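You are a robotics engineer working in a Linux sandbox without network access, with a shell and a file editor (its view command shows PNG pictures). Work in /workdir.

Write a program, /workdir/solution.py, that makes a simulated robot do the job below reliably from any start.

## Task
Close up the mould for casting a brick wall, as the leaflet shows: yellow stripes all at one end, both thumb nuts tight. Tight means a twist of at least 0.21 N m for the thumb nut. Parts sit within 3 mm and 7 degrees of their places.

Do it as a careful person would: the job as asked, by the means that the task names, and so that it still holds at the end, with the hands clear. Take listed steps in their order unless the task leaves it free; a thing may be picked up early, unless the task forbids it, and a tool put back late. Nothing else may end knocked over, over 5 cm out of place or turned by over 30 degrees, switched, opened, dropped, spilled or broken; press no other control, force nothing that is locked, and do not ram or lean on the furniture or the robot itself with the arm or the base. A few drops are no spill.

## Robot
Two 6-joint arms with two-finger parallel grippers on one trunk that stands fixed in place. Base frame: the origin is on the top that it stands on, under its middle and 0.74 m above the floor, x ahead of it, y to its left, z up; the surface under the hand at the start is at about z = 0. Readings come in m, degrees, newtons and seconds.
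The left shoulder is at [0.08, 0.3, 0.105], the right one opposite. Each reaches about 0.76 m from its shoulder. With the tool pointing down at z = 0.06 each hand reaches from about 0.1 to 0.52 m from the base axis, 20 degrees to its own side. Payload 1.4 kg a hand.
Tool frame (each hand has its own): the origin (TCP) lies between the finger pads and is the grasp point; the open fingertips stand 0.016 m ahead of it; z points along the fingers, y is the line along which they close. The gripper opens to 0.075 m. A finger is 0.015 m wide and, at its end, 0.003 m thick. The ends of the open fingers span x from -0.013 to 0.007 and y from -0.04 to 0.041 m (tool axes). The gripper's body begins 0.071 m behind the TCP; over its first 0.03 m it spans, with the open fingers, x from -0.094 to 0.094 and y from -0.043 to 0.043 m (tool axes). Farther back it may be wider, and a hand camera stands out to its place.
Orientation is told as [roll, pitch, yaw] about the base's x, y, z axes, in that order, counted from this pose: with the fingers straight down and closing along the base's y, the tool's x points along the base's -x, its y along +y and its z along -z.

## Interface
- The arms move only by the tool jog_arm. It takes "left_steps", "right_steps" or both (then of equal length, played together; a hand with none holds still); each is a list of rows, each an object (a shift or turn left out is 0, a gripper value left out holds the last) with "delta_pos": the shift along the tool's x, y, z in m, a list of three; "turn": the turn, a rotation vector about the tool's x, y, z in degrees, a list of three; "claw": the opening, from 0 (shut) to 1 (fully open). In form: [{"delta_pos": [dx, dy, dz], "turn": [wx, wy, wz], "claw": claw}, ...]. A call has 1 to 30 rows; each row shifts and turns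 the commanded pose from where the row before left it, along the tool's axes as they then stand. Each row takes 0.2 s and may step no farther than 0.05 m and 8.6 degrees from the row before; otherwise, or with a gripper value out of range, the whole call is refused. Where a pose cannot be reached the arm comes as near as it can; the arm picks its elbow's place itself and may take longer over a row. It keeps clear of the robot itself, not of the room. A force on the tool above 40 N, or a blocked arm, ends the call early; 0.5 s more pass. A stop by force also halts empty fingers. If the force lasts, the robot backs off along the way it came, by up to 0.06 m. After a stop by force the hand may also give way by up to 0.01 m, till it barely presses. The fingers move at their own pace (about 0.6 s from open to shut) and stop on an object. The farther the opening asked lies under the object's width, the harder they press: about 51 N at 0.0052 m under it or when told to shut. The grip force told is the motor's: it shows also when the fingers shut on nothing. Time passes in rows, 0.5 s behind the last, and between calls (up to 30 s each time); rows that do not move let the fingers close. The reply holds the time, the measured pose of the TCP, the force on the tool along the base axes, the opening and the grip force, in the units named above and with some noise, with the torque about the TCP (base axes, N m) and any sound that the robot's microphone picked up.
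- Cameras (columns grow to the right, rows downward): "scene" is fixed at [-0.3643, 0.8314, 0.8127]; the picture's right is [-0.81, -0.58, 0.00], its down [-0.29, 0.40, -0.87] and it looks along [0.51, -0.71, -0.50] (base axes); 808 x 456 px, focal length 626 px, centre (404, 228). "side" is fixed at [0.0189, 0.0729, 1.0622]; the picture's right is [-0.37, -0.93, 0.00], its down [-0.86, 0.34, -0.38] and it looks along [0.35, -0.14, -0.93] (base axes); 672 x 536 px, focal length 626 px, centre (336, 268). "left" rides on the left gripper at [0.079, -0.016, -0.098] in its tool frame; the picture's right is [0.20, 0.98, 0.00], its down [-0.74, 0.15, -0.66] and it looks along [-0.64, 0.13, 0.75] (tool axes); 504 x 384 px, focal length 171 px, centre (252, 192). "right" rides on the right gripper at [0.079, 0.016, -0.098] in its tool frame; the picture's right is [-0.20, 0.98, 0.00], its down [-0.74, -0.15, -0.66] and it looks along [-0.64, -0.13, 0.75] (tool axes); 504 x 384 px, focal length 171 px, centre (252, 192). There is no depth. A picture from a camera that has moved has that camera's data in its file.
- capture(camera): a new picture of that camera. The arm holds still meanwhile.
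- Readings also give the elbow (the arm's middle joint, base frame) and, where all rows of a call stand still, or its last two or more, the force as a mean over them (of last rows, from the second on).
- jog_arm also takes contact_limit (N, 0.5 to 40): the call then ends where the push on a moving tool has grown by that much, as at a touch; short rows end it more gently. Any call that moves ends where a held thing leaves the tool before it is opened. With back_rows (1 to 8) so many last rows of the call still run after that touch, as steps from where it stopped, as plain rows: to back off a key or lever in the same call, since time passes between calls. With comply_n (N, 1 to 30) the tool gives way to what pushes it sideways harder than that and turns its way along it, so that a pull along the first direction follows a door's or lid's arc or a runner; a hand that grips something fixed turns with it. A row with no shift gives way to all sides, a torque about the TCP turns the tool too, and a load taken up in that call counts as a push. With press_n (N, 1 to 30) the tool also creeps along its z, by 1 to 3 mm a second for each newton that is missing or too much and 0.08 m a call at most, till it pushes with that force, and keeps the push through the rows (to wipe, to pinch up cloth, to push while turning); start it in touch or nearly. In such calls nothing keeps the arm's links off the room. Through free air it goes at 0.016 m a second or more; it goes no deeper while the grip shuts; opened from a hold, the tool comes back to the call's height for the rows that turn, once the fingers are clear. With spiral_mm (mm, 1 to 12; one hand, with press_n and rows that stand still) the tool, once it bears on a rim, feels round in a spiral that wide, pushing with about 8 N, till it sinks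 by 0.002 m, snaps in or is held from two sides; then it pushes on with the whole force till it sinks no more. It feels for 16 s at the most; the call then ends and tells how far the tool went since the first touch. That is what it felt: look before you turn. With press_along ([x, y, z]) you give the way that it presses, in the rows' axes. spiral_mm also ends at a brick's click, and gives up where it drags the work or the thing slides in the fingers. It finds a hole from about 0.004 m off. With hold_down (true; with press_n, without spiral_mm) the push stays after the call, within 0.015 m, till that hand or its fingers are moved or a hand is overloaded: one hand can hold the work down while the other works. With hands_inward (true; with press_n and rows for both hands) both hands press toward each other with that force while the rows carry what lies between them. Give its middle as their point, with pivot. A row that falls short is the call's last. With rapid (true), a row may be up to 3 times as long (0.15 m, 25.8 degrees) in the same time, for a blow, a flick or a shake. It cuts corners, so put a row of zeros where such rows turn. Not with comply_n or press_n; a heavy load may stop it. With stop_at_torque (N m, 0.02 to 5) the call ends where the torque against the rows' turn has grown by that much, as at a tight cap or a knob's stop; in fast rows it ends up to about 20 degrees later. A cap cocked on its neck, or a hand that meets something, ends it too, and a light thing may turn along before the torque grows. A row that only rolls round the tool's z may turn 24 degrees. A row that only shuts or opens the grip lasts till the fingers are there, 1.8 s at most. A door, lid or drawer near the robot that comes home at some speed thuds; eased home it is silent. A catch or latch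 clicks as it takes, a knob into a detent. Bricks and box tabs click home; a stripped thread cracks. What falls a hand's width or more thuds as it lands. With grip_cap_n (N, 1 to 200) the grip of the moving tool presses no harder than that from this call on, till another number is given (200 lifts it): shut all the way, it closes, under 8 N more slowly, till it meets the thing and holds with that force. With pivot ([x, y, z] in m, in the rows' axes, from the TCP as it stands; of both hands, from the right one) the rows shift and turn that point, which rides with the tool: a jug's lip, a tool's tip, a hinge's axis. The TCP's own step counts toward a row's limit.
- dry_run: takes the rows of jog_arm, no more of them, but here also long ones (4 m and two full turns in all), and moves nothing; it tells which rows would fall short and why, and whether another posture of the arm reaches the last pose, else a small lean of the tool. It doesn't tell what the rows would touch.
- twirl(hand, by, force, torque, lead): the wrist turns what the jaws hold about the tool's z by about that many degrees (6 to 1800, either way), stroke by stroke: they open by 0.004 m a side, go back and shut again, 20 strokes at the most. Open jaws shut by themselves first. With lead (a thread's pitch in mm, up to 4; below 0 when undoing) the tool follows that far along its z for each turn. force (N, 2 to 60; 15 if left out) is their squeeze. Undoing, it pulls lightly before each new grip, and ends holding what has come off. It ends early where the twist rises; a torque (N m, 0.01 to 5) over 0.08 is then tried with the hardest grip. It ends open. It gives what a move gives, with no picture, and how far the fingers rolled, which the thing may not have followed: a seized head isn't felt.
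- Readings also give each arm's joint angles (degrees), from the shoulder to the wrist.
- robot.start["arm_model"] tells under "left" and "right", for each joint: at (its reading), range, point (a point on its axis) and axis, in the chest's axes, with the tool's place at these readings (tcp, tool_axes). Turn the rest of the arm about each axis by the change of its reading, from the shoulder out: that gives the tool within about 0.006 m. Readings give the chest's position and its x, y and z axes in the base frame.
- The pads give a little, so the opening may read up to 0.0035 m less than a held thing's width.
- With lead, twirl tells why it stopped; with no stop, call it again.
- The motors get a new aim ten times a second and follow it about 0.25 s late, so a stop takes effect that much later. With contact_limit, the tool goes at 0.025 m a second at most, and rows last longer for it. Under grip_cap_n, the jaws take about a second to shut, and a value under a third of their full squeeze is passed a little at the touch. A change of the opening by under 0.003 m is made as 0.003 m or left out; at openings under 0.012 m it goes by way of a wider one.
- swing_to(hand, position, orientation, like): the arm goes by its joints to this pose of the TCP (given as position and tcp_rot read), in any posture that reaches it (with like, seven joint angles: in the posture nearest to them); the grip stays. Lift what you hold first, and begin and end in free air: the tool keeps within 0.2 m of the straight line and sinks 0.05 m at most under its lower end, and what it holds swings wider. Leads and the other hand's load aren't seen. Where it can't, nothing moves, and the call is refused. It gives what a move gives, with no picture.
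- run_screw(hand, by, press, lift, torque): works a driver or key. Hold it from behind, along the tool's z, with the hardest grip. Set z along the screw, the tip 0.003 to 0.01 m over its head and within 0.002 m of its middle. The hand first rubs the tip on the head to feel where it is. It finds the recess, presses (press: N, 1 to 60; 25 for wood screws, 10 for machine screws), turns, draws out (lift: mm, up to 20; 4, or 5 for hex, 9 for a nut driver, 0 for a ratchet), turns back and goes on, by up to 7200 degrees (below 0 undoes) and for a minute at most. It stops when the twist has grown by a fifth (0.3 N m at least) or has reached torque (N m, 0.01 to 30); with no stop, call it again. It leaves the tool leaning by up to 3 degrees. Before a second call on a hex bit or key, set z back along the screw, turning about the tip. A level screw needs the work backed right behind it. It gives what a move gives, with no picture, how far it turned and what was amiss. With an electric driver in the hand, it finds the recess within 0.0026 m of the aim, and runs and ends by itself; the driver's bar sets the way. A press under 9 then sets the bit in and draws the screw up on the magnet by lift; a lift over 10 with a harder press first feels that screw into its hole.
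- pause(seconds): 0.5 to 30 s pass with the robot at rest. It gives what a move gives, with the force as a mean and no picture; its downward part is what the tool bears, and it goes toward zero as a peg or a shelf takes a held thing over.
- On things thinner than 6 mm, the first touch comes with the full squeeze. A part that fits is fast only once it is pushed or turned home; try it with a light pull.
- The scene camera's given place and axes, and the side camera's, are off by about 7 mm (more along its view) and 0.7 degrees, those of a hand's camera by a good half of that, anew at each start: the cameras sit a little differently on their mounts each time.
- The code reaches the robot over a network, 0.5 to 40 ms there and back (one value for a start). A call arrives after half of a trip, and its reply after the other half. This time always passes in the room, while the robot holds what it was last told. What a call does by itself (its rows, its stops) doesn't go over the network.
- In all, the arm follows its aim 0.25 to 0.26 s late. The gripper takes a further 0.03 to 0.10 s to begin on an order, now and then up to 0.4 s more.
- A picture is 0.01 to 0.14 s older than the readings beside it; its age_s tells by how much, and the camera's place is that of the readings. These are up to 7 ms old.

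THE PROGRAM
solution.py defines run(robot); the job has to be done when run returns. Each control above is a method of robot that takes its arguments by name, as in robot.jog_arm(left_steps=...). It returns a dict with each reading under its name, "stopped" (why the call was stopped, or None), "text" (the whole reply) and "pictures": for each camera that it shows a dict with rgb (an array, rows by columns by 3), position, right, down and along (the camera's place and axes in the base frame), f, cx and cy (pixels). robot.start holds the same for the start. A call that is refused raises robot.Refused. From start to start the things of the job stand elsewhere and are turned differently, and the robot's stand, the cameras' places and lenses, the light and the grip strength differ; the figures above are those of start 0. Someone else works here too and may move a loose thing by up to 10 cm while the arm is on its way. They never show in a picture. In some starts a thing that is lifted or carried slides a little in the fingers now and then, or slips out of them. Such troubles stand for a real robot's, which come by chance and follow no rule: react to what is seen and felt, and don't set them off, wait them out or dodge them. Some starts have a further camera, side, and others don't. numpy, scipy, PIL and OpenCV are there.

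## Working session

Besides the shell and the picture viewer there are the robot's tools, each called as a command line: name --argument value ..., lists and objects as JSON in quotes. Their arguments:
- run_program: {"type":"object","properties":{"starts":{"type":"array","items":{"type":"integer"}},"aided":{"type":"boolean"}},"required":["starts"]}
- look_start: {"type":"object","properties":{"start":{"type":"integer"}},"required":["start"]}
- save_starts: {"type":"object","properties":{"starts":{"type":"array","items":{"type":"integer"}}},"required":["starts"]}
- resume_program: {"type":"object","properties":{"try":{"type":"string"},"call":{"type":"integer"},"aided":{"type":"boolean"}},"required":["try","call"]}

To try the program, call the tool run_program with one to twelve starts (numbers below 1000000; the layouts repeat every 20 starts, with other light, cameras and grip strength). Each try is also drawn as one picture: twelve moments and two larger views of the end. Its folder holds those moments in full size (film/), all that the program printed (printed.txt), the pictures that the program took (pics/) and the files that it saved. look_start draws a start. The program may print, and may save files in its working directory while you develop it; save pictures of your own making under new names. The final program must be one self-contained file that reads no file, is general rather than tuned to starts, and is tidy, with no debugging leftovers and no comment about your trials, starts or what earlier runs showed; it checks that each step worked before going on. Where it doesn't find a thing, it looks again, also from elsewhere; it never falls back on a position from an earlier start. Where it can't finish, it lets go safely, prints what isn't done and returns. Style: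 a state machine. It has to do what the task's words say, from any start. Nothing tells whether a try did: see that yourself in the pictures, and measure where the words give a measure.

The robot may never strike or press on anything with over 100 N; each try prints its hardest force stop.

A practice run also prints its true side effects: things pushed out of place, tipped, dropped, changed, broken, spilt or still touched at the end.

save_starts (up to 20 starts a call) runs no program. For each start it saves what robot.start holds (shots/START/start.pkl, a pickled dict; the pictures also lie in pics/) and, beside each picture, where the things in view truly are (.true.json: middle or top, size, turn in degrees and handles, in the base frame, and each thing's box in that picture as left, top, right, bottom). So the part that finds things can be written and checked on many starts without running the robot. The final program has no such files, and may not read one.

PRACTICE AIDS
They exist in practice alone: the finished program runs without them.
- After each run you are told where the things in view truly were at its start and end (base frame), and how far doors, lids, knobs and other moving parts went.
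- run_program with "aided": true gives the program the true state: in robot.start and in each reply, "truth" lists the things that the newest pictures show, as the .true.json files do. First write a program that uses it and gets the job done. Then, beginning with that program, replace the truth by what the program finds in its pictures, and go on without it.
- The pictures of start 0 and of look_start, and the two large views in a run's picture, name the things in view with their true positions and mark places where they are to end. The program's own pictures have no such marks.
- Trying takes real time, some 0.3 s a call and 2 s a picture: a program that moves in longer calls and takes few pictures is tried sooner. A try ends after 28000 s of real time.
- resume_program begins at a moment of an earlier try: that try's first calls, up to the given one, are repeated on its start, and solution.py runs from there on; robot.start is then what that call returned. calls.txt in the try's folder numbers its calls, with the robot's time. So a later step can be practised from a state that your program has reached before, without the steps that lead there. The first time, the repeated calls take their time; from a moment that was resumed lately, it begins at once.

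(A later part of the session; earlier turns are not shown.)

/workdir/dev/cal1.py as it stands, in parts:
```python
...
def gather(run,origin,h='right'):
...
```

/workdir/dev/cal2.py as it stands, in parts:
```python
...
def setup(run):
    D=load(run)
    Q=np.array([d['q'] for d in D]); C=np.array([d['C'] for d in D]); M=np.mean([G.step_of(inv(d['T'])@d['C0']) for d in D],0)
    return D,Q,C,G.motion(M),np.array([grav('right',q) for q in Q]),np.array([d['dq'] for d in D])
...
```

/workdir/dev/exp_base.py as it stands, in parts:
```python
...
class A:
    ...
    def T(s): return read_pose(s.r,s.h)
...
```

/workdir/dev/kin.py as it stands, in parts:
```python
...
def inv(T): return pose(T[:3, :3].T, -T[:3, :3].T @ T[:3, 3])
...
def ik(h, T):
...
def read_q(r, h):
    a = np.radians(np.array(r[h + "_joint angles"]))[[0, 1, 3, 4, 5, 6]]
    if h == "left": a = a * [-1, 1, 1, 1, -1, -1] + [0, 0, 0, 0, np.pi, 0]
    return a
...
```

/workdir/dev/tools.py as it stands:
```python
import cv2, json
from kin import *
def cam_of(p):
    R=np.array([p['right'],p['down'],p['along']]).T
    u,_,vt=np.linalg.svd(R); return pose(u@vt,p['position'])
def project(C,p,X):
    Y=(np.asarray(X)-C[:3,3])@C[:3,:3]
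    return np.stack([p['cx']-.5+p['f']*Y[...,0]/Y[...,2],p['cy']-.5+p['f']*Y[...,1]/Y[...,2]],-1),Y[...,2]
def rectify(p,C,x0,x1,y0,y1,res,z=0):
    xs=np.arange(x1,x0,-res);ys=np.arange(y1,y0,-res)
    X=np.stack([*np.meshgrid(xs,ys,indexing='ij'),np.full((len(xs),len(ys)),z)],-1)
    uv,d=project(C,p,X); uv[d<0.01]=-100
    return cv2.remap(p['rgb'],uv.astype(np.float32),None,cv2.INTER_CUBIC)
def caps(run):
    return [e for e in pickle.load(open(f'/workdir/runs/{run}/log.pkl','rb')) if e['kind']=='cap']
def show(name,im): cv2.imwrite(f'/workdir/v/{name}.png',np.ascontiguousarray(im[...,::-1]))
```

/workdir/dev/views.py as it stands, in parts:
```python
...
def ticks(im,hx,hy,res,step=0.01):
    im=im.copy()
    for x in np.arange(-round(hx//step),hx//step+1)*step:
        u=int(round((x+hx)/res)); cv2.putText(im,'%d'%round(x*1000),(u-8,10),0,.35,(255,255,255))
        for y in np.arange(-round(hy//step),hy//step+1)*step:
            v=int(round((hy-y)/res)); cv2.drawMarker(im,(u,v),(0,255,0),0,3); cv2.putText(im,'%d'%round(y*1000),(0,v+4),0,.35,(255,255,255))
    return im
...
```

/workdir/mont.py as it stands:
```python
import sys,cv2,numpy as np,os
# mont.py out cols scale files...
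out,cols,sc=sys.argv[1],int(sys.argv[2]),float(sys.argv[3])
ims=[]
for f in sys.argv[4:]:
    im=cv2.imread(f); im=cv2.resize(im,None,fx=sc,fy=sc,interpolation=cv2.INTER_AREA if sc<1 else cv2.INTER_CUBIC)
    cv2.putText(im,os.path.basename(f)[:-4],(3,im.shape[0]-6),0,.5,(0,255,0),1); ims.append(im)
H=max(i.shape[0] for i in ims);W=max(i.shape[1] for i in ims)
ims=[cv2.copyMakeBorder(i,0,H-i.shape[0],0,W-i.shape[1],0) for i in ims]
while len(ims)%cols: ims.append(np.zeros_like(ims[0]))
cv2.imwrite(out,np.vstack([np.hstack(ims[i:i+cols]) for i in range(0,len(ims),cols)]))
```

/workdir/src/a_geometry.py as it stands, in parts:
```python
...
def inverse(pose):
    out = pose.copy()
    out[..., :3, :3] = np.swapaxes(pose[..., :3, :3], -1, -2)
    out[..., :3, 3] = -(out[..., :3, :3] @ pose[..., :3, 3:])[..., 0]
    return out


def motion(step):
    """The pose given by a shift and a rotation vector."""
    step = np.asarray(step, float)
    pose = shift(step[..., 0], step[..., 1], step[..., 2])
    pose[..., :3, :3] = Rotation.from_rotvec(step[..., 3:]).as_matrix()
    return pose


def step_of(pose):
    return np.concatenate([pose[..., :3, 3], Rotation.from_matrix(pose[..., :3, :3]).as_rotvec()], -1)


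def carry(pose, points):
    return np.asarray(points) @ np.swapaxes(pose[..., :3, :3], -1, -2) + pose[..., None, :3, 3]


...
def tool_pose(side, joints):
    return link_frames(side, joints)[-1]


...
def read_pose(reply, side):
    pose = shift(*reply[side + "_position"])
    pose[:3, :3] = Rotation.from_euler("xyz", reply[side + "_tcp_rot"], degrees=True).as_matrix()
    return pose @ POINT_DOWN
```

```bash
cd /workdir/dev; python3 - <<'E'
from cal1 import *
D=gather('007_start5',(.235,-.015))
for d in D:
    e=d['e']; T=d['C']@inv(d['C0'])@d['T']
    if d is D[0]: c0=e['cmd'][:3,3]; m0=d['T'][:3,3]; t0=T[:3,3]
    print(np.round((e['cmd'][:3,3]-c0)*1000,1),'read',np.round((d['T'][:3,3]-m0)*1000,1),'cam',np.round((T[:3,3]-t0)*1000,2),e['r']['right_force'],e['r'].get('right_mean force'))
E
```

```text
[0. 0. 0.] read [0. 0. 0.] cam [0. 0. 0.] [0.2, 0.1, 1.1] None
[0.4 0.  0. ] read [ 0.  -0.1 -0.5] cam [ 0.21 -0.21 -0.56] [-1.3, -2.5, -0.7] None
[0.8 0.  0. ] read [ 0.8  0.6 -0.2] cam [ 0.99  0.63 -0.46] [-0.8, -1.2, -0.2] None
[1.2 0.  0. ] read [1.2 0.1 0. ] cam [ 1.03  0.6  -0.39] [0.5, 0.0, -0.6] None
[1.6 0.  0. ] read [ 1.  -0.3  0.4] cam [ 0.97  0.15 -0.06] [-0.8, 0.4, -1.2] None
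[2. 0. 0.] read [1.8 0.  0.5] cam [1.64 0.53 0.16] [-0.1, -1.1, -0.1] None
[2.4 0.  0. ] read [1.8 0.  0.5] cam [1.67 0.52 0.17] [0.0, -1.0, -0.2] None
[2. 0. 0.] read [ 1.3 -0.1  0.5] cam [1.38 0.32 0.2 ] [-2.0, -1.5, -0.3] None
[1.6 0.  0. ] read [1.3 0.2 0.6] cam [1.42 0.42 0.23] [-0.8, -0.5, -1.1] None
[1.2 0.  0. ] read [0.7 0.2 0.5] cam [ 1.44 -0.31  0.03] [1.6, 0.8, 0.9] None
[0.8 0.  0. ] read [0.7 0.1 0.5] cam [ 1.43 -0.4   0.03] [0.9, 0.9, 0.7] None
[0.4 0.  0. ] read [-0.2 -0.6  0.8] cam [ 0.28 -1.01  0.46] [1.0, 1.5, -0.7] None
[0. 0. 0.] read [-0.5 -0.6  0.8] cam [ 0.17 -1.16  0.46] [-0.1, 1.3, -0.1] None
[0.  0.4 0. ] read [-0.5 -0.6  0.8] cam [ 0.14 -1.17  0.36] [0.3, 0.3, 0.1] None
[0.  0.8 0. ] read [-0.5 -0.6  0.8] cam [ 0.13 -1.17  0.37] [-0.3, 1.1, 0.2] None
[0.  1.2 0. ] read [ 0.2 -0.2  1.3] cam [ 0.9  -0.99  0.87] [-0.7, -0.6, 0.0] None
[0.  1.6 0. ] read [ 0.3 -0.2  1.3] cam [ 1.01 -0.97  0.88] [-0.6, 0.4, -0.7] None
[0. 2. 0.] read [ 0.3 -0.1  1.3] cam [ 1.01 -0.86  0.88] [0.5, -1.1, -0.4] None
[0.  2.4 0. ] read [-0.3  1.1  1.4] cam [0.63 0.22 1.22] [-0.6, -1.5, -0.9] None
[0. 2. 0.] read [-0.3  1.1  1.5] cam [0.63 0.22 1.33] [-0.7, -0.8, -1.2] None
[0.  1.6 0. ] read [-0.2  1.1  1.5] cam [0.73 0.26 1.32] [0.0, -1.0, -0.5] None
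[0.  1.2 0. ] read [-0.2  1.2  1.5] cam [0.72 0.3  1.3 ] [-0.6, -0.4, -0.8] None
[0.  0.8 0. ] read [0.1 0.8 1.6] cam [0.67 0.37 1.3 ] [0.1, 1.1, 0.4] None
[0.  0.4 0. ] read [0.1 0.8 1.5] cam [0.66 0.28 1.31] [-0.1, -0.1, 0.4] None
[0. 0. 0.] read [-1.  -0.4  1.2] cam [-0.6  -0.68  0.82] [1.0, 0.2, -0.4] None
[ 0.   0.  -0.6] read [-0.7 -0.7  0.6] cam [-0.36 -0.98  0.31] [-0.1, -0.1, -0.6] None
[ 0.   0.  -1.2] read [-1.4 -0.4 -0.6] cam [-0.71 -0.77 -0.95] [0.3, 0.1, 0.1] None
[ 0.   0.  -1.8] read [-0.7 -0.7 -1.1] cam [-0.61 -0.83 -1.2 ] [0.1, 0.8, -0.3] None
[ 0.   0.  -2.4] read [-1.1 -0.4 -1. ] cam [-0.69 -0.82 -1.3 ] [1.0, 0.4, 0.1] None
[ 0.  0. -3.] read [-1.6 -0.5 -1.9] cam [-0.95 -1.15 -2.24] [0.2, 1.1, 0.0] None
[ 0.   0.  -3.6] read [-0.5 -0.7 -1.9] cam [-0.38 -0.88 -2.07] [-0.1, -0.4, 0.5] None
[ 0.  0. -3.] read [-0.5 -0.8 -1.9] cam [-0.38 -0.98 -2.09] [0.9, -0.1, 0.4] None
[ 0.   0.  -2.4] read [-0.6 -1.2 -1.5] cam [-0.63 -1.16 -2.04] [-0.1, -0.2, -0.8] None
[ 0.   0.  -1.8] read [-0.5 -1.2 -1.5] cam [-0.53 -1.17 -1.92] [0.4, -0.4, 0.7] None
[ 0.   0.  -1.2] read [ 0.1 -0.5 -0.2] cam [ 0.25 -0.07 -0.5 ] [-0.5, -0.7, 0.0] None
[ 0.   0.  -0.6] read [-0.2  0.   0.8] cam [ 0.19 -0.14  0.44] [-1.3, -0.7, -0.9] None
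[0. 0. 0.] read [-0.3  0.4  1.4] cam [0.34 0.07 0.98] [-0.4, -0.1, -1.3] None
[  0.   0. -28.] read [ -0.4   0.1 -26.9] cam [  0.01  -0.41 -26.76] [1.2, -0.8, 1.8] None
[  0.    0.  -29.2] read [ -0.2  -0.8 -27.9] cam [ -0.2   -0.86 -27.87] [0.4, -0.1, 0.5] [-0.28, 0.2, 0.69]
[  0.    0.  -30.4] read [ -0.4  -0.8 -28.1] cam [ -0.33  -0.96 -28.04] [-0.6, 0.6, 0.3] [0.03, 0.43, 0.5]
[  0.    0.  -31.6] read [ -0.5  -0.7 -30.9] cam [ -0.3   -0.99 -31.08] [0.5, 0.0, 0.7] [-0.27, 0.29, 0.07]
[  0.    0.  -32.8] read [ -0.5  -0.7 -30.9] cam [ -0.31  -1.02 -31.09] [1.0, 0.1, 1.1] [0.17, 0.29, -0.05]
[  0.   0. -34.] read [ -0.8  -0.8 -31.6] cam [ -0.48  -1.43 -31.82] [1.4, 0.8, 1.3] [0.54, 0.4, 0.24]
[  0.    0.  -35.2] read [ -0.4  -0.9 -31.9] cam [ -0.41  -1.37 -31.9 ] [-0.8, -0.6, 1.2] [-1.38, -0.83, 1.39]
[  0.    0.  -36.4] read [ -0.9  -0.5 -32.1] cam [ -0.42  -1.35 -31.98] [-1.5, -1.6, 2.7] [-0.64, -1.06, 2.8]
[  0.    0.  -37.6] read [ -1.   -0.5 -32.2] cam [ -0.15  -1.37 -31.55] [-0.4, -1.3, 7.3] [-0.35, -0.62, 7.71]
[  0.    0.  -38.8] read [ -1.   -0.5 -32.2] cam [ -0.15  -1.37 -31.55] [-0.6, -0.2, 7.9] [-0.02, -0.61, 7.74]
[  0.   0. -40.] read [ -0.9  -0.7 -32.3] cam [ -0.15  -1.31 -31.52] [2.1, 1.9, 11.4] [1.69, 1.84, 12.28]
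[  0.    0.  -41.2] read [ -0.8  -0.8 -33.1] cam [ -0.2   -1.02 -31.63] [2.3, 2.3, 16.9] [2.4, 1.97, 17.75]
[  0.    0.  -42.4] read [ -0.8  -0.9 -33.3] cam [ -0.17  -1.07 -31.7 ] [2.2, 2.0, 19.0] [2.48, 2.35, 19.57]
[  0.    0.  -43.6] read [ -1.   -1.1 -33.6] cam [ -0.17  -1.07 -31.69] [2.1, 2.8, 22.6] [2.26, 2.39, 21.74]
[  0.    0.  -44.8] read [ -2.1  -1.2 -33.9] cam [ -0.33  -1.19 -31.73] [2.2, 2.1, 22.6] [2.6, 1.9, 23.08]
```

```bash
cd /workdir/dev; python3 - <<'E'
from tools import *
L=caps('007_start5')
q0=ik('right',L[0]['cmd'])
for e in L[:43]:
    print(np.round(np.degrees(ik('right',e['cmd'])-q0),2),np.round(np.degrees(ik('right',read_pose(e['r'],'right'))-q0),2),np.round(np.degrees(read_q(e['r'],'right')-q0),1)) if L.index(e)<0 else None
E
python3 - <<'E'
from tools import *
L=caps('007_start5')
q0=ik('right',L[0]['cmd'])
f=lambda a:' '.join('%5.2f'%x for x in np.degrees(a))
for e in L[:37]:
    print(f(ik('right',e['cmd'])-q0),'|',f(ik('right',read_pose(e['r'],'right'))-q0),'|',f(read_q(e['r'],'right')-q0))
E
```

```text
 0.00  0.00  0.00  0.00  0.00  0.00 |  0.04 -0.00  0.27 -0.47  0.01 -0.06 |  0.06  0.05  0.28 -0.53  0.00 -0.04
-0.04  0.06 -0.09  0.03  0.00 -0.04 |  0.03  0.10  0.26 -0.46  0.01 -0.07 | -0.04  0.15  0.28 -0.53  0.00 -0.04
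-0.08  0.13 -0.18  0.06  0.00 -0.08 |  0.02  0.22 -0.01 -0.41  0.01 -0.08 |  0.06  0.25 -0.02 -0.43  0.00 -0.04
-0.13  0.19 -0.27  0.09  0.00 -0.13 | -0.08  0.20 -0.02 -0.38  0.01 -0.08 | -0.04  0.15  0.08 -0.43  0.00 -0.14
-0.17  0.25 -0.37  0.11  0.00 -0.17 | -0.11  0.18 -0.07 -0.21  0.01 -0.11 | -0.14  0.15 -0.02 -0.23  0.00 -0.14
-0.21  0.32 -0.46  0.14  0.00 -0.21 | -0.17  0.25 -0.22 -0.24  0.01 -0.07 | -0.14  0.25 -0.22 -0.23  0.00 -0.14
-0.25  0.38 -0.55  0.17  0.00 -0.25 | -0.17  0.25 -0.22 -0.24  0.01 -0.07 | -0.14  0.25 -0.22 -0.23  0.00 -0.14
-0.21  0.32 -0.46  0.14  0.00 -0.21 | -0.12  0.26 -0.20 -0.15  0.01 -0.12 | -0.14  0.25 -0.12 -0.13  0.00 -0.14
-0.17  0.25 -0.37  0.11  0.00 -0.17 | -0.08  0.20 -0.16 -0.24  0.01 -0.08 | -0.14  0.25 -0.22 -0.23  0.00 -0.14
-0.13  0.19 -0.27  0.09  0.00 -0.13 | -0.01  0.21 -0.13 -0.18  0.01 -0.11 |  0.06  0.15 -0.02 -0.23  0.00 -0.04
-0.08  0.13 -0.18  0.06  0.00 -0.08 | -0.02  0.19 -0.11 -0.18  0.01 -0.12 |  0.06  0.15 -0.02 -0.23  0.00 -0.14
-0.04  0.06 -0.09  0.03  0.00 -0.04 | -0.01 -0.07  0.20 -0.23  0.01 -0.11 | -0.04 -0.05  0.18 -0.23  0.00 -0.04
 0.00  0.00  0.00  0.00  0.00  0.00 |  0.02 -0.02  0.15 -0.13  0.00 -0.08 |  0.06 -0.05  0.18 -0.23  0.00 -0.04
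 0.04  0.06 -0.09  0.03  0.00  0.04 |  0.02 -0.02  0.15 -0.13  0.00 -0.08 |  0.06 -0.05  0.18 -0.23  0.00 -0.04
 0.09  0.12 -0.17  0.05  0.00  0.09 |  0.02 -0.02  0.15 -0.13  0.00 -0.08 |  0.06 -0.05  0.18 -0.23  0.00 -0.04
 0.13  0.18 -0.26  0.08  0.00  0.13 | -0.00  0.03 -0.06 -0.07  0.01 -0.10 |  0.06  0.05 -0.02 -0.13  0.00 -0.04
 0.18  0.24 -0.35  0.11  0.00  0.18 | -0.02  0.05 -0.08 -0.06  0.01 -0.12 |  0.06  0.05 -0.02 -0.13  0.00 -0.04
 0.22  0.30 -0.43  0.13  0.00  0.22 | -0.00  0.06 -0.11 -0.05  0.01 -0.10 |  0.06  0.05 -0.02 -0.13  0.00 -0.04
 0.26  0.36 -0.52  0.16  0.00  0.26 |  0.19  0.05 -0.12 -0.12  0.01  0.09 |  0.16  0.05 -0.12 -0.13  0.00  0.06
 0.22  0.30 -0.43  0.13  0.00  0.22 |  0.19  0.04 -0.14 -0.10  0.01  0.09 |  0.16  0.05 -0.12 -0.13  0.00  0.06
 0.18  0.24 -0.35  0.11  0.00  0.18 |  0.18  0.06 -0.16 -0.09  0.01  0.08 |  0.16  0.05 -0.12 -0.13  0.00  0.06
 0.13  0.18 -0.26  0.08  0.00  0.13 |  0.19  0.07 -0.19 -0.09  0.01  0.09 |  0.26  0.05 -0.12 -0.13  0.00  0.06
 0.09  0.12 -0.17  0.05  0.00  0.09 |  0.12  0.05 -0.18 -0.07  0.01  0.02 |  0.16  0.05 -0.12 -0.13  0.00  0.06
 0.04  0.06 -0.09  0.03  0.00  0.04 |  0.12  0.06 -0.17 -0.09  0.01  0.02 |  0.16  0.05 -0.12 -0.13  0.00  0.06
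 0.00  0.00  0.00  0.00  0.00  0.00 |  0.08 -0.09  0.15 -0.06  0.00  0.08 |  0.06 -0.15  0.18 -0.13  0.00  0.06
 0.00  0.03  0.10 -0.13  0.00  0.00 |  0.02 -0.06  0.25 -0.19  0.00  0.02 |  0.06 -0.05  0.38 -0.33  0.00  0.06
 0.00  0.06  0.20 -0.25  0.00  0.00 |  0.14 -0.06  0.54 -0.47  0.00  0.04 |  0.16 -0.05  0.58 -0.53  0.00  0.06
 0.00  0.09  0.29 -0.38  0.00  0.00 |  0.02 -0.07  0.64 -0.67  0.01  0.02 |  0.06 -0.05  0.58 -0.63  0.00  0.06
 0.00  0.12  0.39 -0.51  0.00  0.00 |  0.10 -0.09  0.65 -0.66  0.01  0.10 |  0.06 -0.05  0.58 -0.63  0.00  0.06
 0.00  0.15  0.48 -0.63  0.00  0.00 |  0.15 -0.04  0.81 -0.77  0.00  0.05 |  0.16 -0.05  0.78 -0.73  0.00  0.06
 0.00  0.18  0.58 -0.76  0.00  0.00 |  0.00  0.00  0.72 -0.83  0.01  0.00 |  0.06 -0.05  0.78 -0.83  0.00  0.06
 0.00  0.15  0.48 -0.63  0.00  0.00 | -0.01 -0.01  0.75 -0.83  0.01 -0.01 |  0.06 -0.05  0.78 -0.83  0.00  0.06
 0.00  0.12  0.39 -0.51  0.00  0.00 | -0.04 -0.11  0.79 -0.78  0.01 -0.04 | -0.04 -0.05  0.78 -0.73  0.00  0.06
 0.00  0.09  0.29 -0.38  0.00  0.00 | -0.05 -0.09  0.77 -0.78  0.01 -0.05 | -0.04 -0.05  0.78 -0.73  0.00  0.06
 0.00  0.06  0.20 -0.25  0.00  0.00 | -0.04 -0.05  0.39 -0.54  0.01 -0.04 | -0.04 -0.05  0.38 -0.53  0.00 -0.04
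 0.00  0.03  0.10 -0.13  0.00  0.00 |  0.05 -0.07  0.19 -0.31  0.01  0.05 |  0.06 -0.05  0.18 -0.33  0.00  0.06
 0.00  0.00  0.00  0.00  0.00  0.00 |  0.12 -0.06  0.03 -0.17  0.01  0.02 |  0.16 -0.05 -0.02 -0.13  0.00  0.06Traceback (most recent call last):
  File "<stdin>", line 5, in <module>
ValueError: The truth value of an array with more than one element is ambiguous. Use a.any() or a.all()
```

```bash
cd /workdir/dev; cat > cal3.py <<'E'
from cal2 import *
rng=np.random.default_rng(0)
sig=np.r_[[np.radians(2.5)]*6,[.003]*3,[np.radians(.4)]*3,.012,.012,.0015,np.radians([.7,.7,.5]),np.radians([.01,.1,.1,.5,.3,.01])]
for run in('006_start5','006_start25','006_start45'):
    D,Q,C,M,tau,dq=setup(run)
    def tool(x,i): return G.motion(x[12:18])@G.tool_pose('right',Q[i]+x[:6]+x[18:]*tau[i])
    def err(x,i):
        P=tool(x,i)@M@G.motion(x[6:12]); return np.c_[(C[i]-P)[:,:3,3]/.0005,G.step_of(C[i]@G.inverse(P))[:,3:]/np.radians(.13)]
    fit=lambda i:least_squares(lambda x:np.r_[err(x,i).ravel(),x/sig],np.zeros(24),loss='soft_l1',f_scale=2,x_scale=sig).x
    al=np.arange(len(Q)); x=fit(al); tcp=lambda x:G.inverse(M@G.motion(x[6:12]))[:3,3]*1000
    print(run,'off',np.degrees(x[:6]).round(2),'flex',np.degrees(x[18:]).round(2),'base',np.degrees(x[15:18]).round(2),'tcp',tcp(x).round(2))
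    p=caps(run)[0]['r']['pictures']['right']
    print('   tips px',project(M@G.motion(x[6:12]),p,[[0,.0375,.016],[0,-.0375,.016]])[0].round(1).ravel())
    cv2.imwrite(f'/workdir/v/t_{run}.png',cv2.resize(np.median([e['r']['pictures']['right']['rgb'][140:240,180:340] for e in caps(run)[:40]],0).astype(np.uint8)[...,::-1],None,fx=4,fy=4,interpolation=cv2.INTER_CUBIC))
    for n in(6,12,24):
        E=[];T=[]
        for k in range(8):
            y=fit(rng.choice(al,n,replace=False)); E.append(np.sqrt((err(y,al)**2).mean(0))); T.append(tcp(y)-tcp(x))
        print('  ',n,(np.mean(E,0)*[.5,.5,.5,.13,.13,.13]).round(2),np.sqrt(np.mean(np.square(T),0)).round(2))
E
python3 cal3.py; cd ..; python3 mont.py v/a.png 3 1 v/t_006*
```

```text
006_start5 off [-0.37  0.03  0.7  -1.22 -0.86  1.89] flex [ 0.    0.04 -0.01  0.39  1.11  0.  ] base [-0.02 -0.64  0.07] tcp [  5.43  -2.05 127.66]
   tips px [304.9 168.3 214.8 183.6]
   6 [0.64 0.77 0.53 0.16 0.17 0.13] [0.36 1.03 0.85]
   12 [0.54 0.61 0.45 0.12 0.13 0.13] [0.25 0.32 0.48]
   24 [0.5  0.54 0.38 0.09 0.12 0.12] [0.12 0.35 0.31]
006_start25 off [-0.37  0.07  0.91 -1.31 -0.87  1.83] flex [ 0.    0.04 -0.03  0.41  1.03  0.  ] base [-0.03 -0.67  0.07] tcp [  0.68  -1.41 126.63]
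   tips px [299.1 168.9 208.6 184.3]
   6 [0.72 0.8  0.63 0.17 0.16 0.12] [0.32 1.14 1.47]
   12 [0.57 0.63 0.44 0.12 0.14 0.12] [0.2  0.72 0.72]
   24 [0.53 0.6  0.42 0.1  0.13 0.12] [0.12 0.45 0.47]
006_start45 off [-0.37  0.1   0.69 -1.08 -0.87  2.09] flex [-0.    0.03 -0.04  0.48  1.11  0.  ] base [-0.03 -0.66  0.06] tcp [ -0.44  -0.22 130.77]
   tips px [296.4 171.  208.6 185.7]
   6 [0.84 0.74 0.54 0.17 0.19 0.16] [0.37 0.89 1.06]
   12 [0.64 0.59 0.48 0.13 0.16 0.16] [0.24 0.38 0.52]
   24 [0.62 0.58 0.43 0.11 0.14 0.15] [0.1  0.4  0.36]
```

View /workdir/v/a.png

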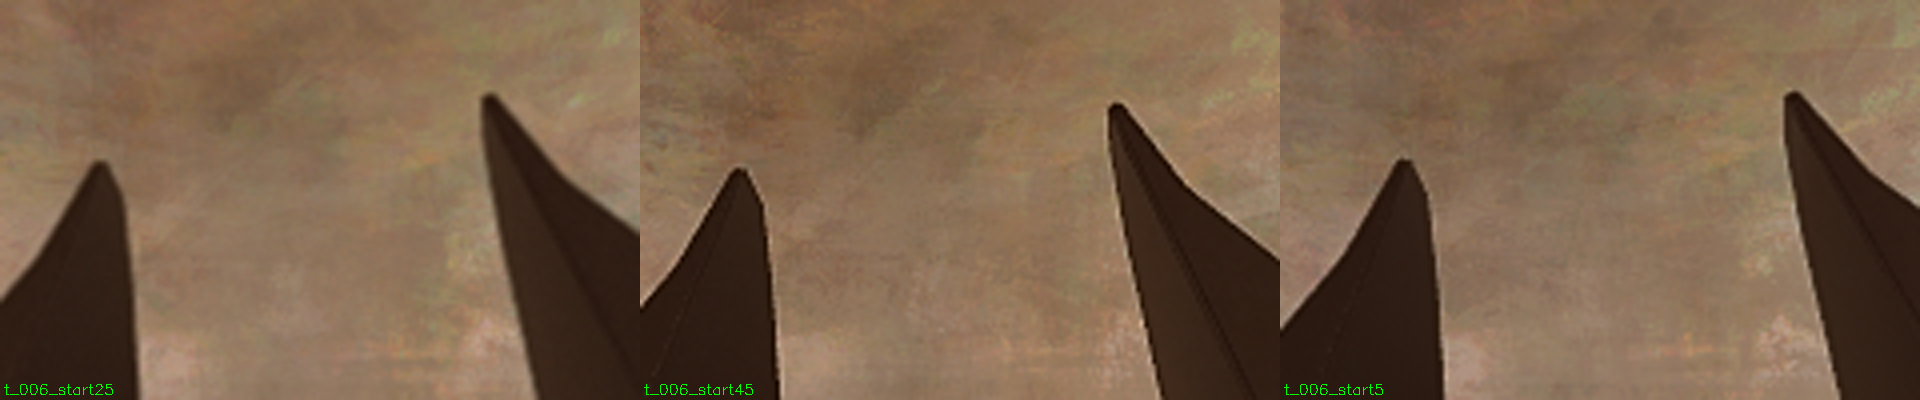

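```bash
cd /workdir/dev; cat > fing.py <<'E'
from cal2 import *
from views import ticks
sig=np.r_[[np.radians(2.5)]*6,[.003]*3,[np.radians(.4)]*3,.012,.012,.0015,np.radians([.7,.7,.5]),np.radians([.01,.1,.1,.5,.3,.01])]
run='006_start45'
D,Q,C,M,tau,dq=setup(run)
def err(x):
    P=G.motion(x[12:18])@G.tool_pose('right',Q+x[:6]+x[18:]*tau)@M@G.motion(x[6:12]); return np.c_[(C-P)[:,:3,3]/.0005,G.step_of(C@G.inverse(P))[:,3:]/np.radians(.13)]
x=least_squares(lambda x:np.r_[err(x).ravel(),x/sig],np.zeros(24),loss='soft_l1',f_scale=2,x_scale=sig).x
M=M@G.motion(x[6:12]); L=caps(run); p=dict(L[0]['r']['pictures']['right']); p['rgb']=np.mean([e['r']['pictures']['right']['rgb'] for e in L],0).astype(np.float32)
ims=[]
for y in(-.0375,.0375):
    xs=np.arange(-.06,.06,.0002); zs=np.arange(-.06,.06,.0002)
    X=np.stack([*np.meshgrid(xs,[y],zs,indexing='ij')],-1)[:,0].transpose(1,0,2)
    im=cv2.remap(p['rgb'],project(M,p,X)[0].astype(np.float32),None,cv2.INTER_CUBIC)
    ims.append(ticks(np.clip((np.maximum(im,0)/150)**.6*255,0,255).astype(np.uint8),.06,.06,.0002))
e=caps('005_start3')[0]; p=e['r']['pictures']['side']; T=read_pose(e['r'],'left')
X=G.carry(T,np.stack([*np.meshgrid(np.arange(-.1,.02,.0002),[.039],np.arange(-.07,.05,.0002),indexing='ij')],-1)[:,0].transpose(1,0,2).reshape(-1,3)).reshape(600,600,3)
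im=cv2.remap(p['rgb'],project(cam_of(p),p,X)[0].astype(np.float32),None,cv2.INTER_CUBIC); ims.append(ticks(((im/255)**.5*255).astype(np.uint8),.06,.06,.0002))
show('a',np.hstack(ims))
E
python3 fing.py
```

```text
(no output)
```

View /workdir/v/a.png

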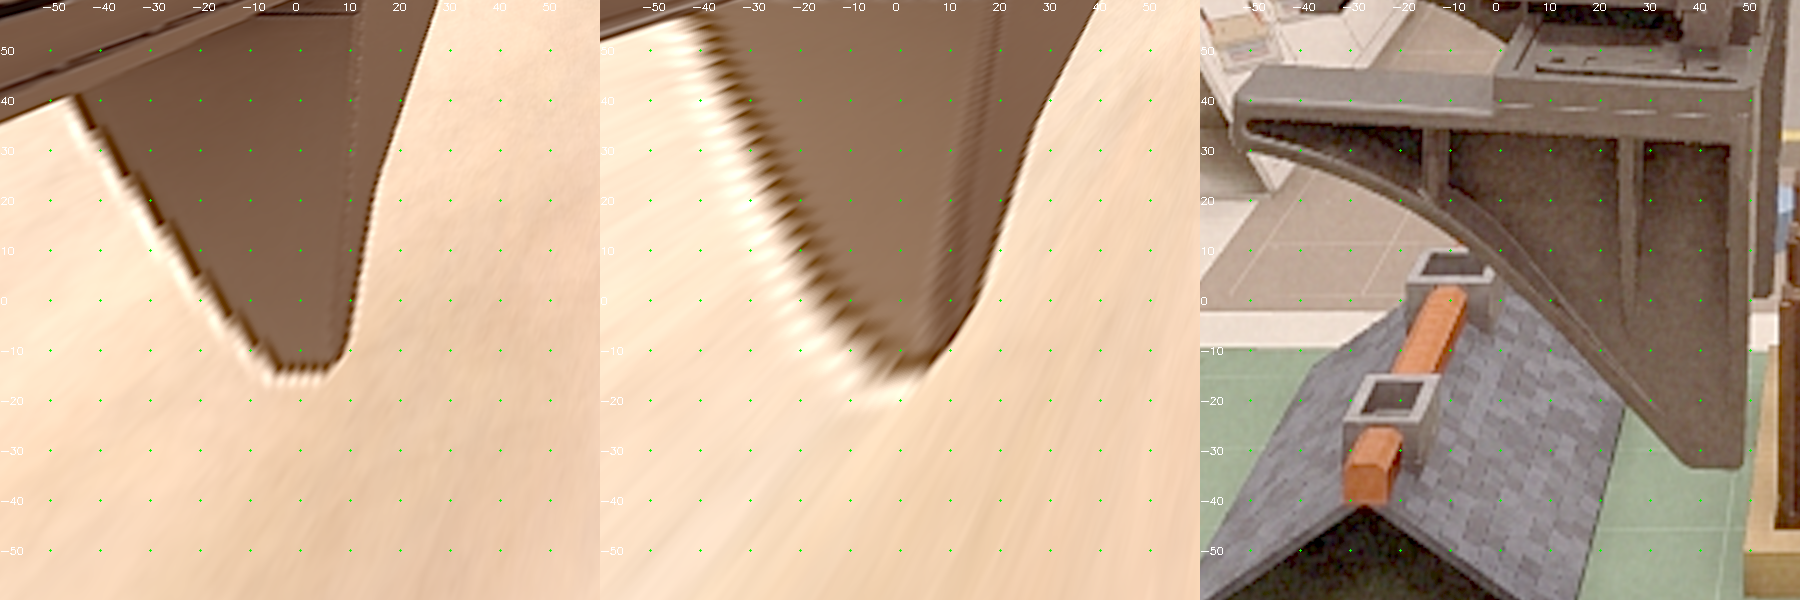

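```bash
cd /workdir; ls; ls dev src runs; cat src/a_geometry.py
```

```text
dev
mont.py
pics
runs
shots
solution.py
src
start0
truth.py
up.py
v
dev:
cal1.py
cal2.py
cal3.py
e1.py
e2.py
e3.py
e4.py
exp_base.py
fing.py
grid.py
kin.py
tools.py
views.py

runs:
002_start1
003_start0
004_start0
005_start3
006_start25
006_start45
006_start5
007_start5

src:
__pycache__
a_geometry.py
import itertools
from dataclasses import dataclass, field

import cv2
import numpy as np
from scipy.spatial import cKDTree
from scipy.spatial.transform import Rotation

MM = 0.001
DEG = np.pi / 180
UP = np.array([0.0, 0.0, 1.0])


# ---------------------------------------------------------------------------
# Rigid motions. All helpers take single poses or stacks of them.
# ---------------------------------------------------------------------------

def shift(x=0.0, y=0.0, z=0.0):
    x, y, z = np.broadcast_arrays(x, y, z)
    pose = np.tile(np.eye(4), x.shape + (1, 1))
    pose[..., :3, 3] = np.stack([x, y, z], -1)
    return pose


def turn(axis, angle):
    """A turn about the x (0), y (1) or z (2) axis."""
    angle = np.asarray(angle, float)
    i, j = (axis + 1) % 3, (axis + 2) % 3
    pose = np.tile(np.eye(4), angle.shape + (1, 1))
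    pose[..., i, i] = pose[..., j, j] = np.cos(angle)
    pose[..., j, i] = np.sin(angle)
    pose[..., i, j] = -np.sin(angle)
    return pose


def flat(x, y, yaw=0.0, z=0.0):
    return shift(x, y, z) @ turn(2, yaw)


def inverse(pose):
    out = pose.copy()
    out[..., :3, :3] = np.swapaxes(pose[..., :3, :3], -1, -2)
    out[..., :3, 3] = -(out[..., :3, :3] @ pose[..., :3, 3:])[..., 0]
    return out


def motion(step):
    """The pose given by a shift and a rotation vector."""
    step = np.asarray(step, float)
    pose = shift(step[..., 0], step[..., 1], step[..., 2])
    pose[..., :3, :3] = Rotation.from_rotvec(step[..., 3:]).as_matrix()
    return pose


def step_of(pose):
    return np.concatenate([pose[..., :3, 3], Rotation.from_matrix(pose[..., :3, :3]).as_rotvec()], -1)


def carry(pose, points):
    return np.asarray(points) @ np.swapaxes(pose[..., :3, :3], -1, -2) + pose[..., None, :3, 3]


def between(start, end, shares):
    return start @ motion(np.multiply.outer(shares, step_of(inverse(start) @ end)))


def yaw_of(pose):
    return np.arctan2(pose[..., 1, 0], pose[..., 0, 0])


def tilt_of(pose):
    return np.arccos(np.clip(pose[..., 2, 2], -1, 1))


def wrap(angle, period=2 * np.pi):
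    return (angle + period / 2) % period - period / 2


def norm(vectors):
    return np.linalg.norm(vectors, axis=-1)


def unit(vectors):
    return vectors / np.maximum(norm(vectors), 1e-12)[..., None]


def spaced(start, end, gap):
    start, end = np.asarray(start, float), np.asarray(end, float)
    return np.linspace(start, end, int(np.ceil(np.linalg.norm(end - start) / gap)) + 1)


# ---------------------------------------------------------------------------
# Arm kinematics. Joint angles are signed as on the right arm.
# ---------------------------------------------------------------------------

POINT_DOWN = np.diag([-1.0, 1.0, -1.0, 1.0])
SHOULDER = {"left": np.array([0.06, 0.3, 0.105]), "right": np.array([0.06, -0.3, 0.105])}
SHOULDER_OUT, UPPER_ARM, FOREARM, WRIST = 0.02, 0.264, 0.2522, 0.074
ELBOW_ZERO = -13.76 * DEG
WRIST_IN_TOOL = np.array([-0.044, 0.0, -0.1663])
JOINT_RANGE = np.array([[-148, 148], [-88, 118], [2, 175], [-88, 88], [2, 178], [-118, 118]]) * DEG
FULL_OPENING = 0.075
FINGERTIP = 0.016


def link_frames(side, joints):
    """The frames after each of the six joints, and last the tool's."""
    q = np.moveaxis(np.asarray(joints), -1, 0)
    turret = shift(*SHOULDER[side]) @ turn(2, q[0])
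    upper = turret @ shift(SHOULDER_OUT) @ turn(1, q[1])
    fore = upper @ shift(z=UPPER_ARM) @ turn(1, q[2] + ELBOW_ZERO)
    wrist = fore @ shift(z=FOREARM) @ turn(1, q[3] - ELBOW_ZERO)
    swivel = wrist @ shift(z=WRIST) @ turn(0, q[4] - np.pi / 2)
    roll = swivel @ turn(2, q[5])
    return turret, upper, fore, wrist, swivel, roll, roll @ shift(*-WRIST_IN_TOOL)


def tool_pose(side, joints):
    return link_frames(side, joints)[-1]


def joints_for(side, pose):
    """The joint angles for a tool pose; NaN where the arm is too short."""
    wrist = pose[..., :3, 3] + pose[..., :3, :3] @ WRIST_IN_TOOL - SHOULDER[side]
    heading = np.arctan2(wrist[..., 1], wrist[..., 0])
    local = turn(2, -heading) @ pose
    swivel = -np.arcsin(np.clip(local[..., 1, 2], -1, 1))
    pitch = np.arctan2(local[..., 0, 2], local[..., 2, 2]) % (2 * np.pi)
    roll = yaw_of(turn(0, -swivel) @ turn(1, -pitch) @ local)
    out = norm(wrist[..., :2]) - SHOULDER_OUT - WRIST * np.sin(pitch)
    up = wrist[..., 2] - WRIST * np.cos(pitch)
    cosine = (out ** 2 + up ** 2 - UPPER_ARM ** 2 - FOREARM ** 2) / (2 * UPPER_ARM * FOREARM)
    bend = np.arccos(np.where(np.abs(cosine) <= 1, cosine, np.nan))
    lift = np.arctan2(out, up) - np.arctan2(FOREARM * np.sin(bend), UPPER_ARM + FOREARM * cosine)
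    elbow = bend - ELBOW_ZERO
    return np.stack([heading, lift, elbow, pitch - lift - elbow, swivel + np.pi / 2, roll], -1)


def joint_room(joints):
    """How far the nearest joint is from its stop or from a stretched elbow."""
    room = np.minimum(joints - JOINT_RANGE[:, 0], JOINT_RANGE[:, 1] - joints).min(-1)
    room = np.minimum(room, joints[..., 2] + ELBOW_ZERO - 10 * DEG)
    return np.nan_to_num(room, nan=-1.0)


def read_pose(reply, side):
    pose = shift(*reply[side + "_position"])
    pose[:3, :3] = Rotation.from_euler("xyz", reply[side + "_tcp_rot"], degrees=True).as_matrix()
    return pose @ POINT_DOWN
```

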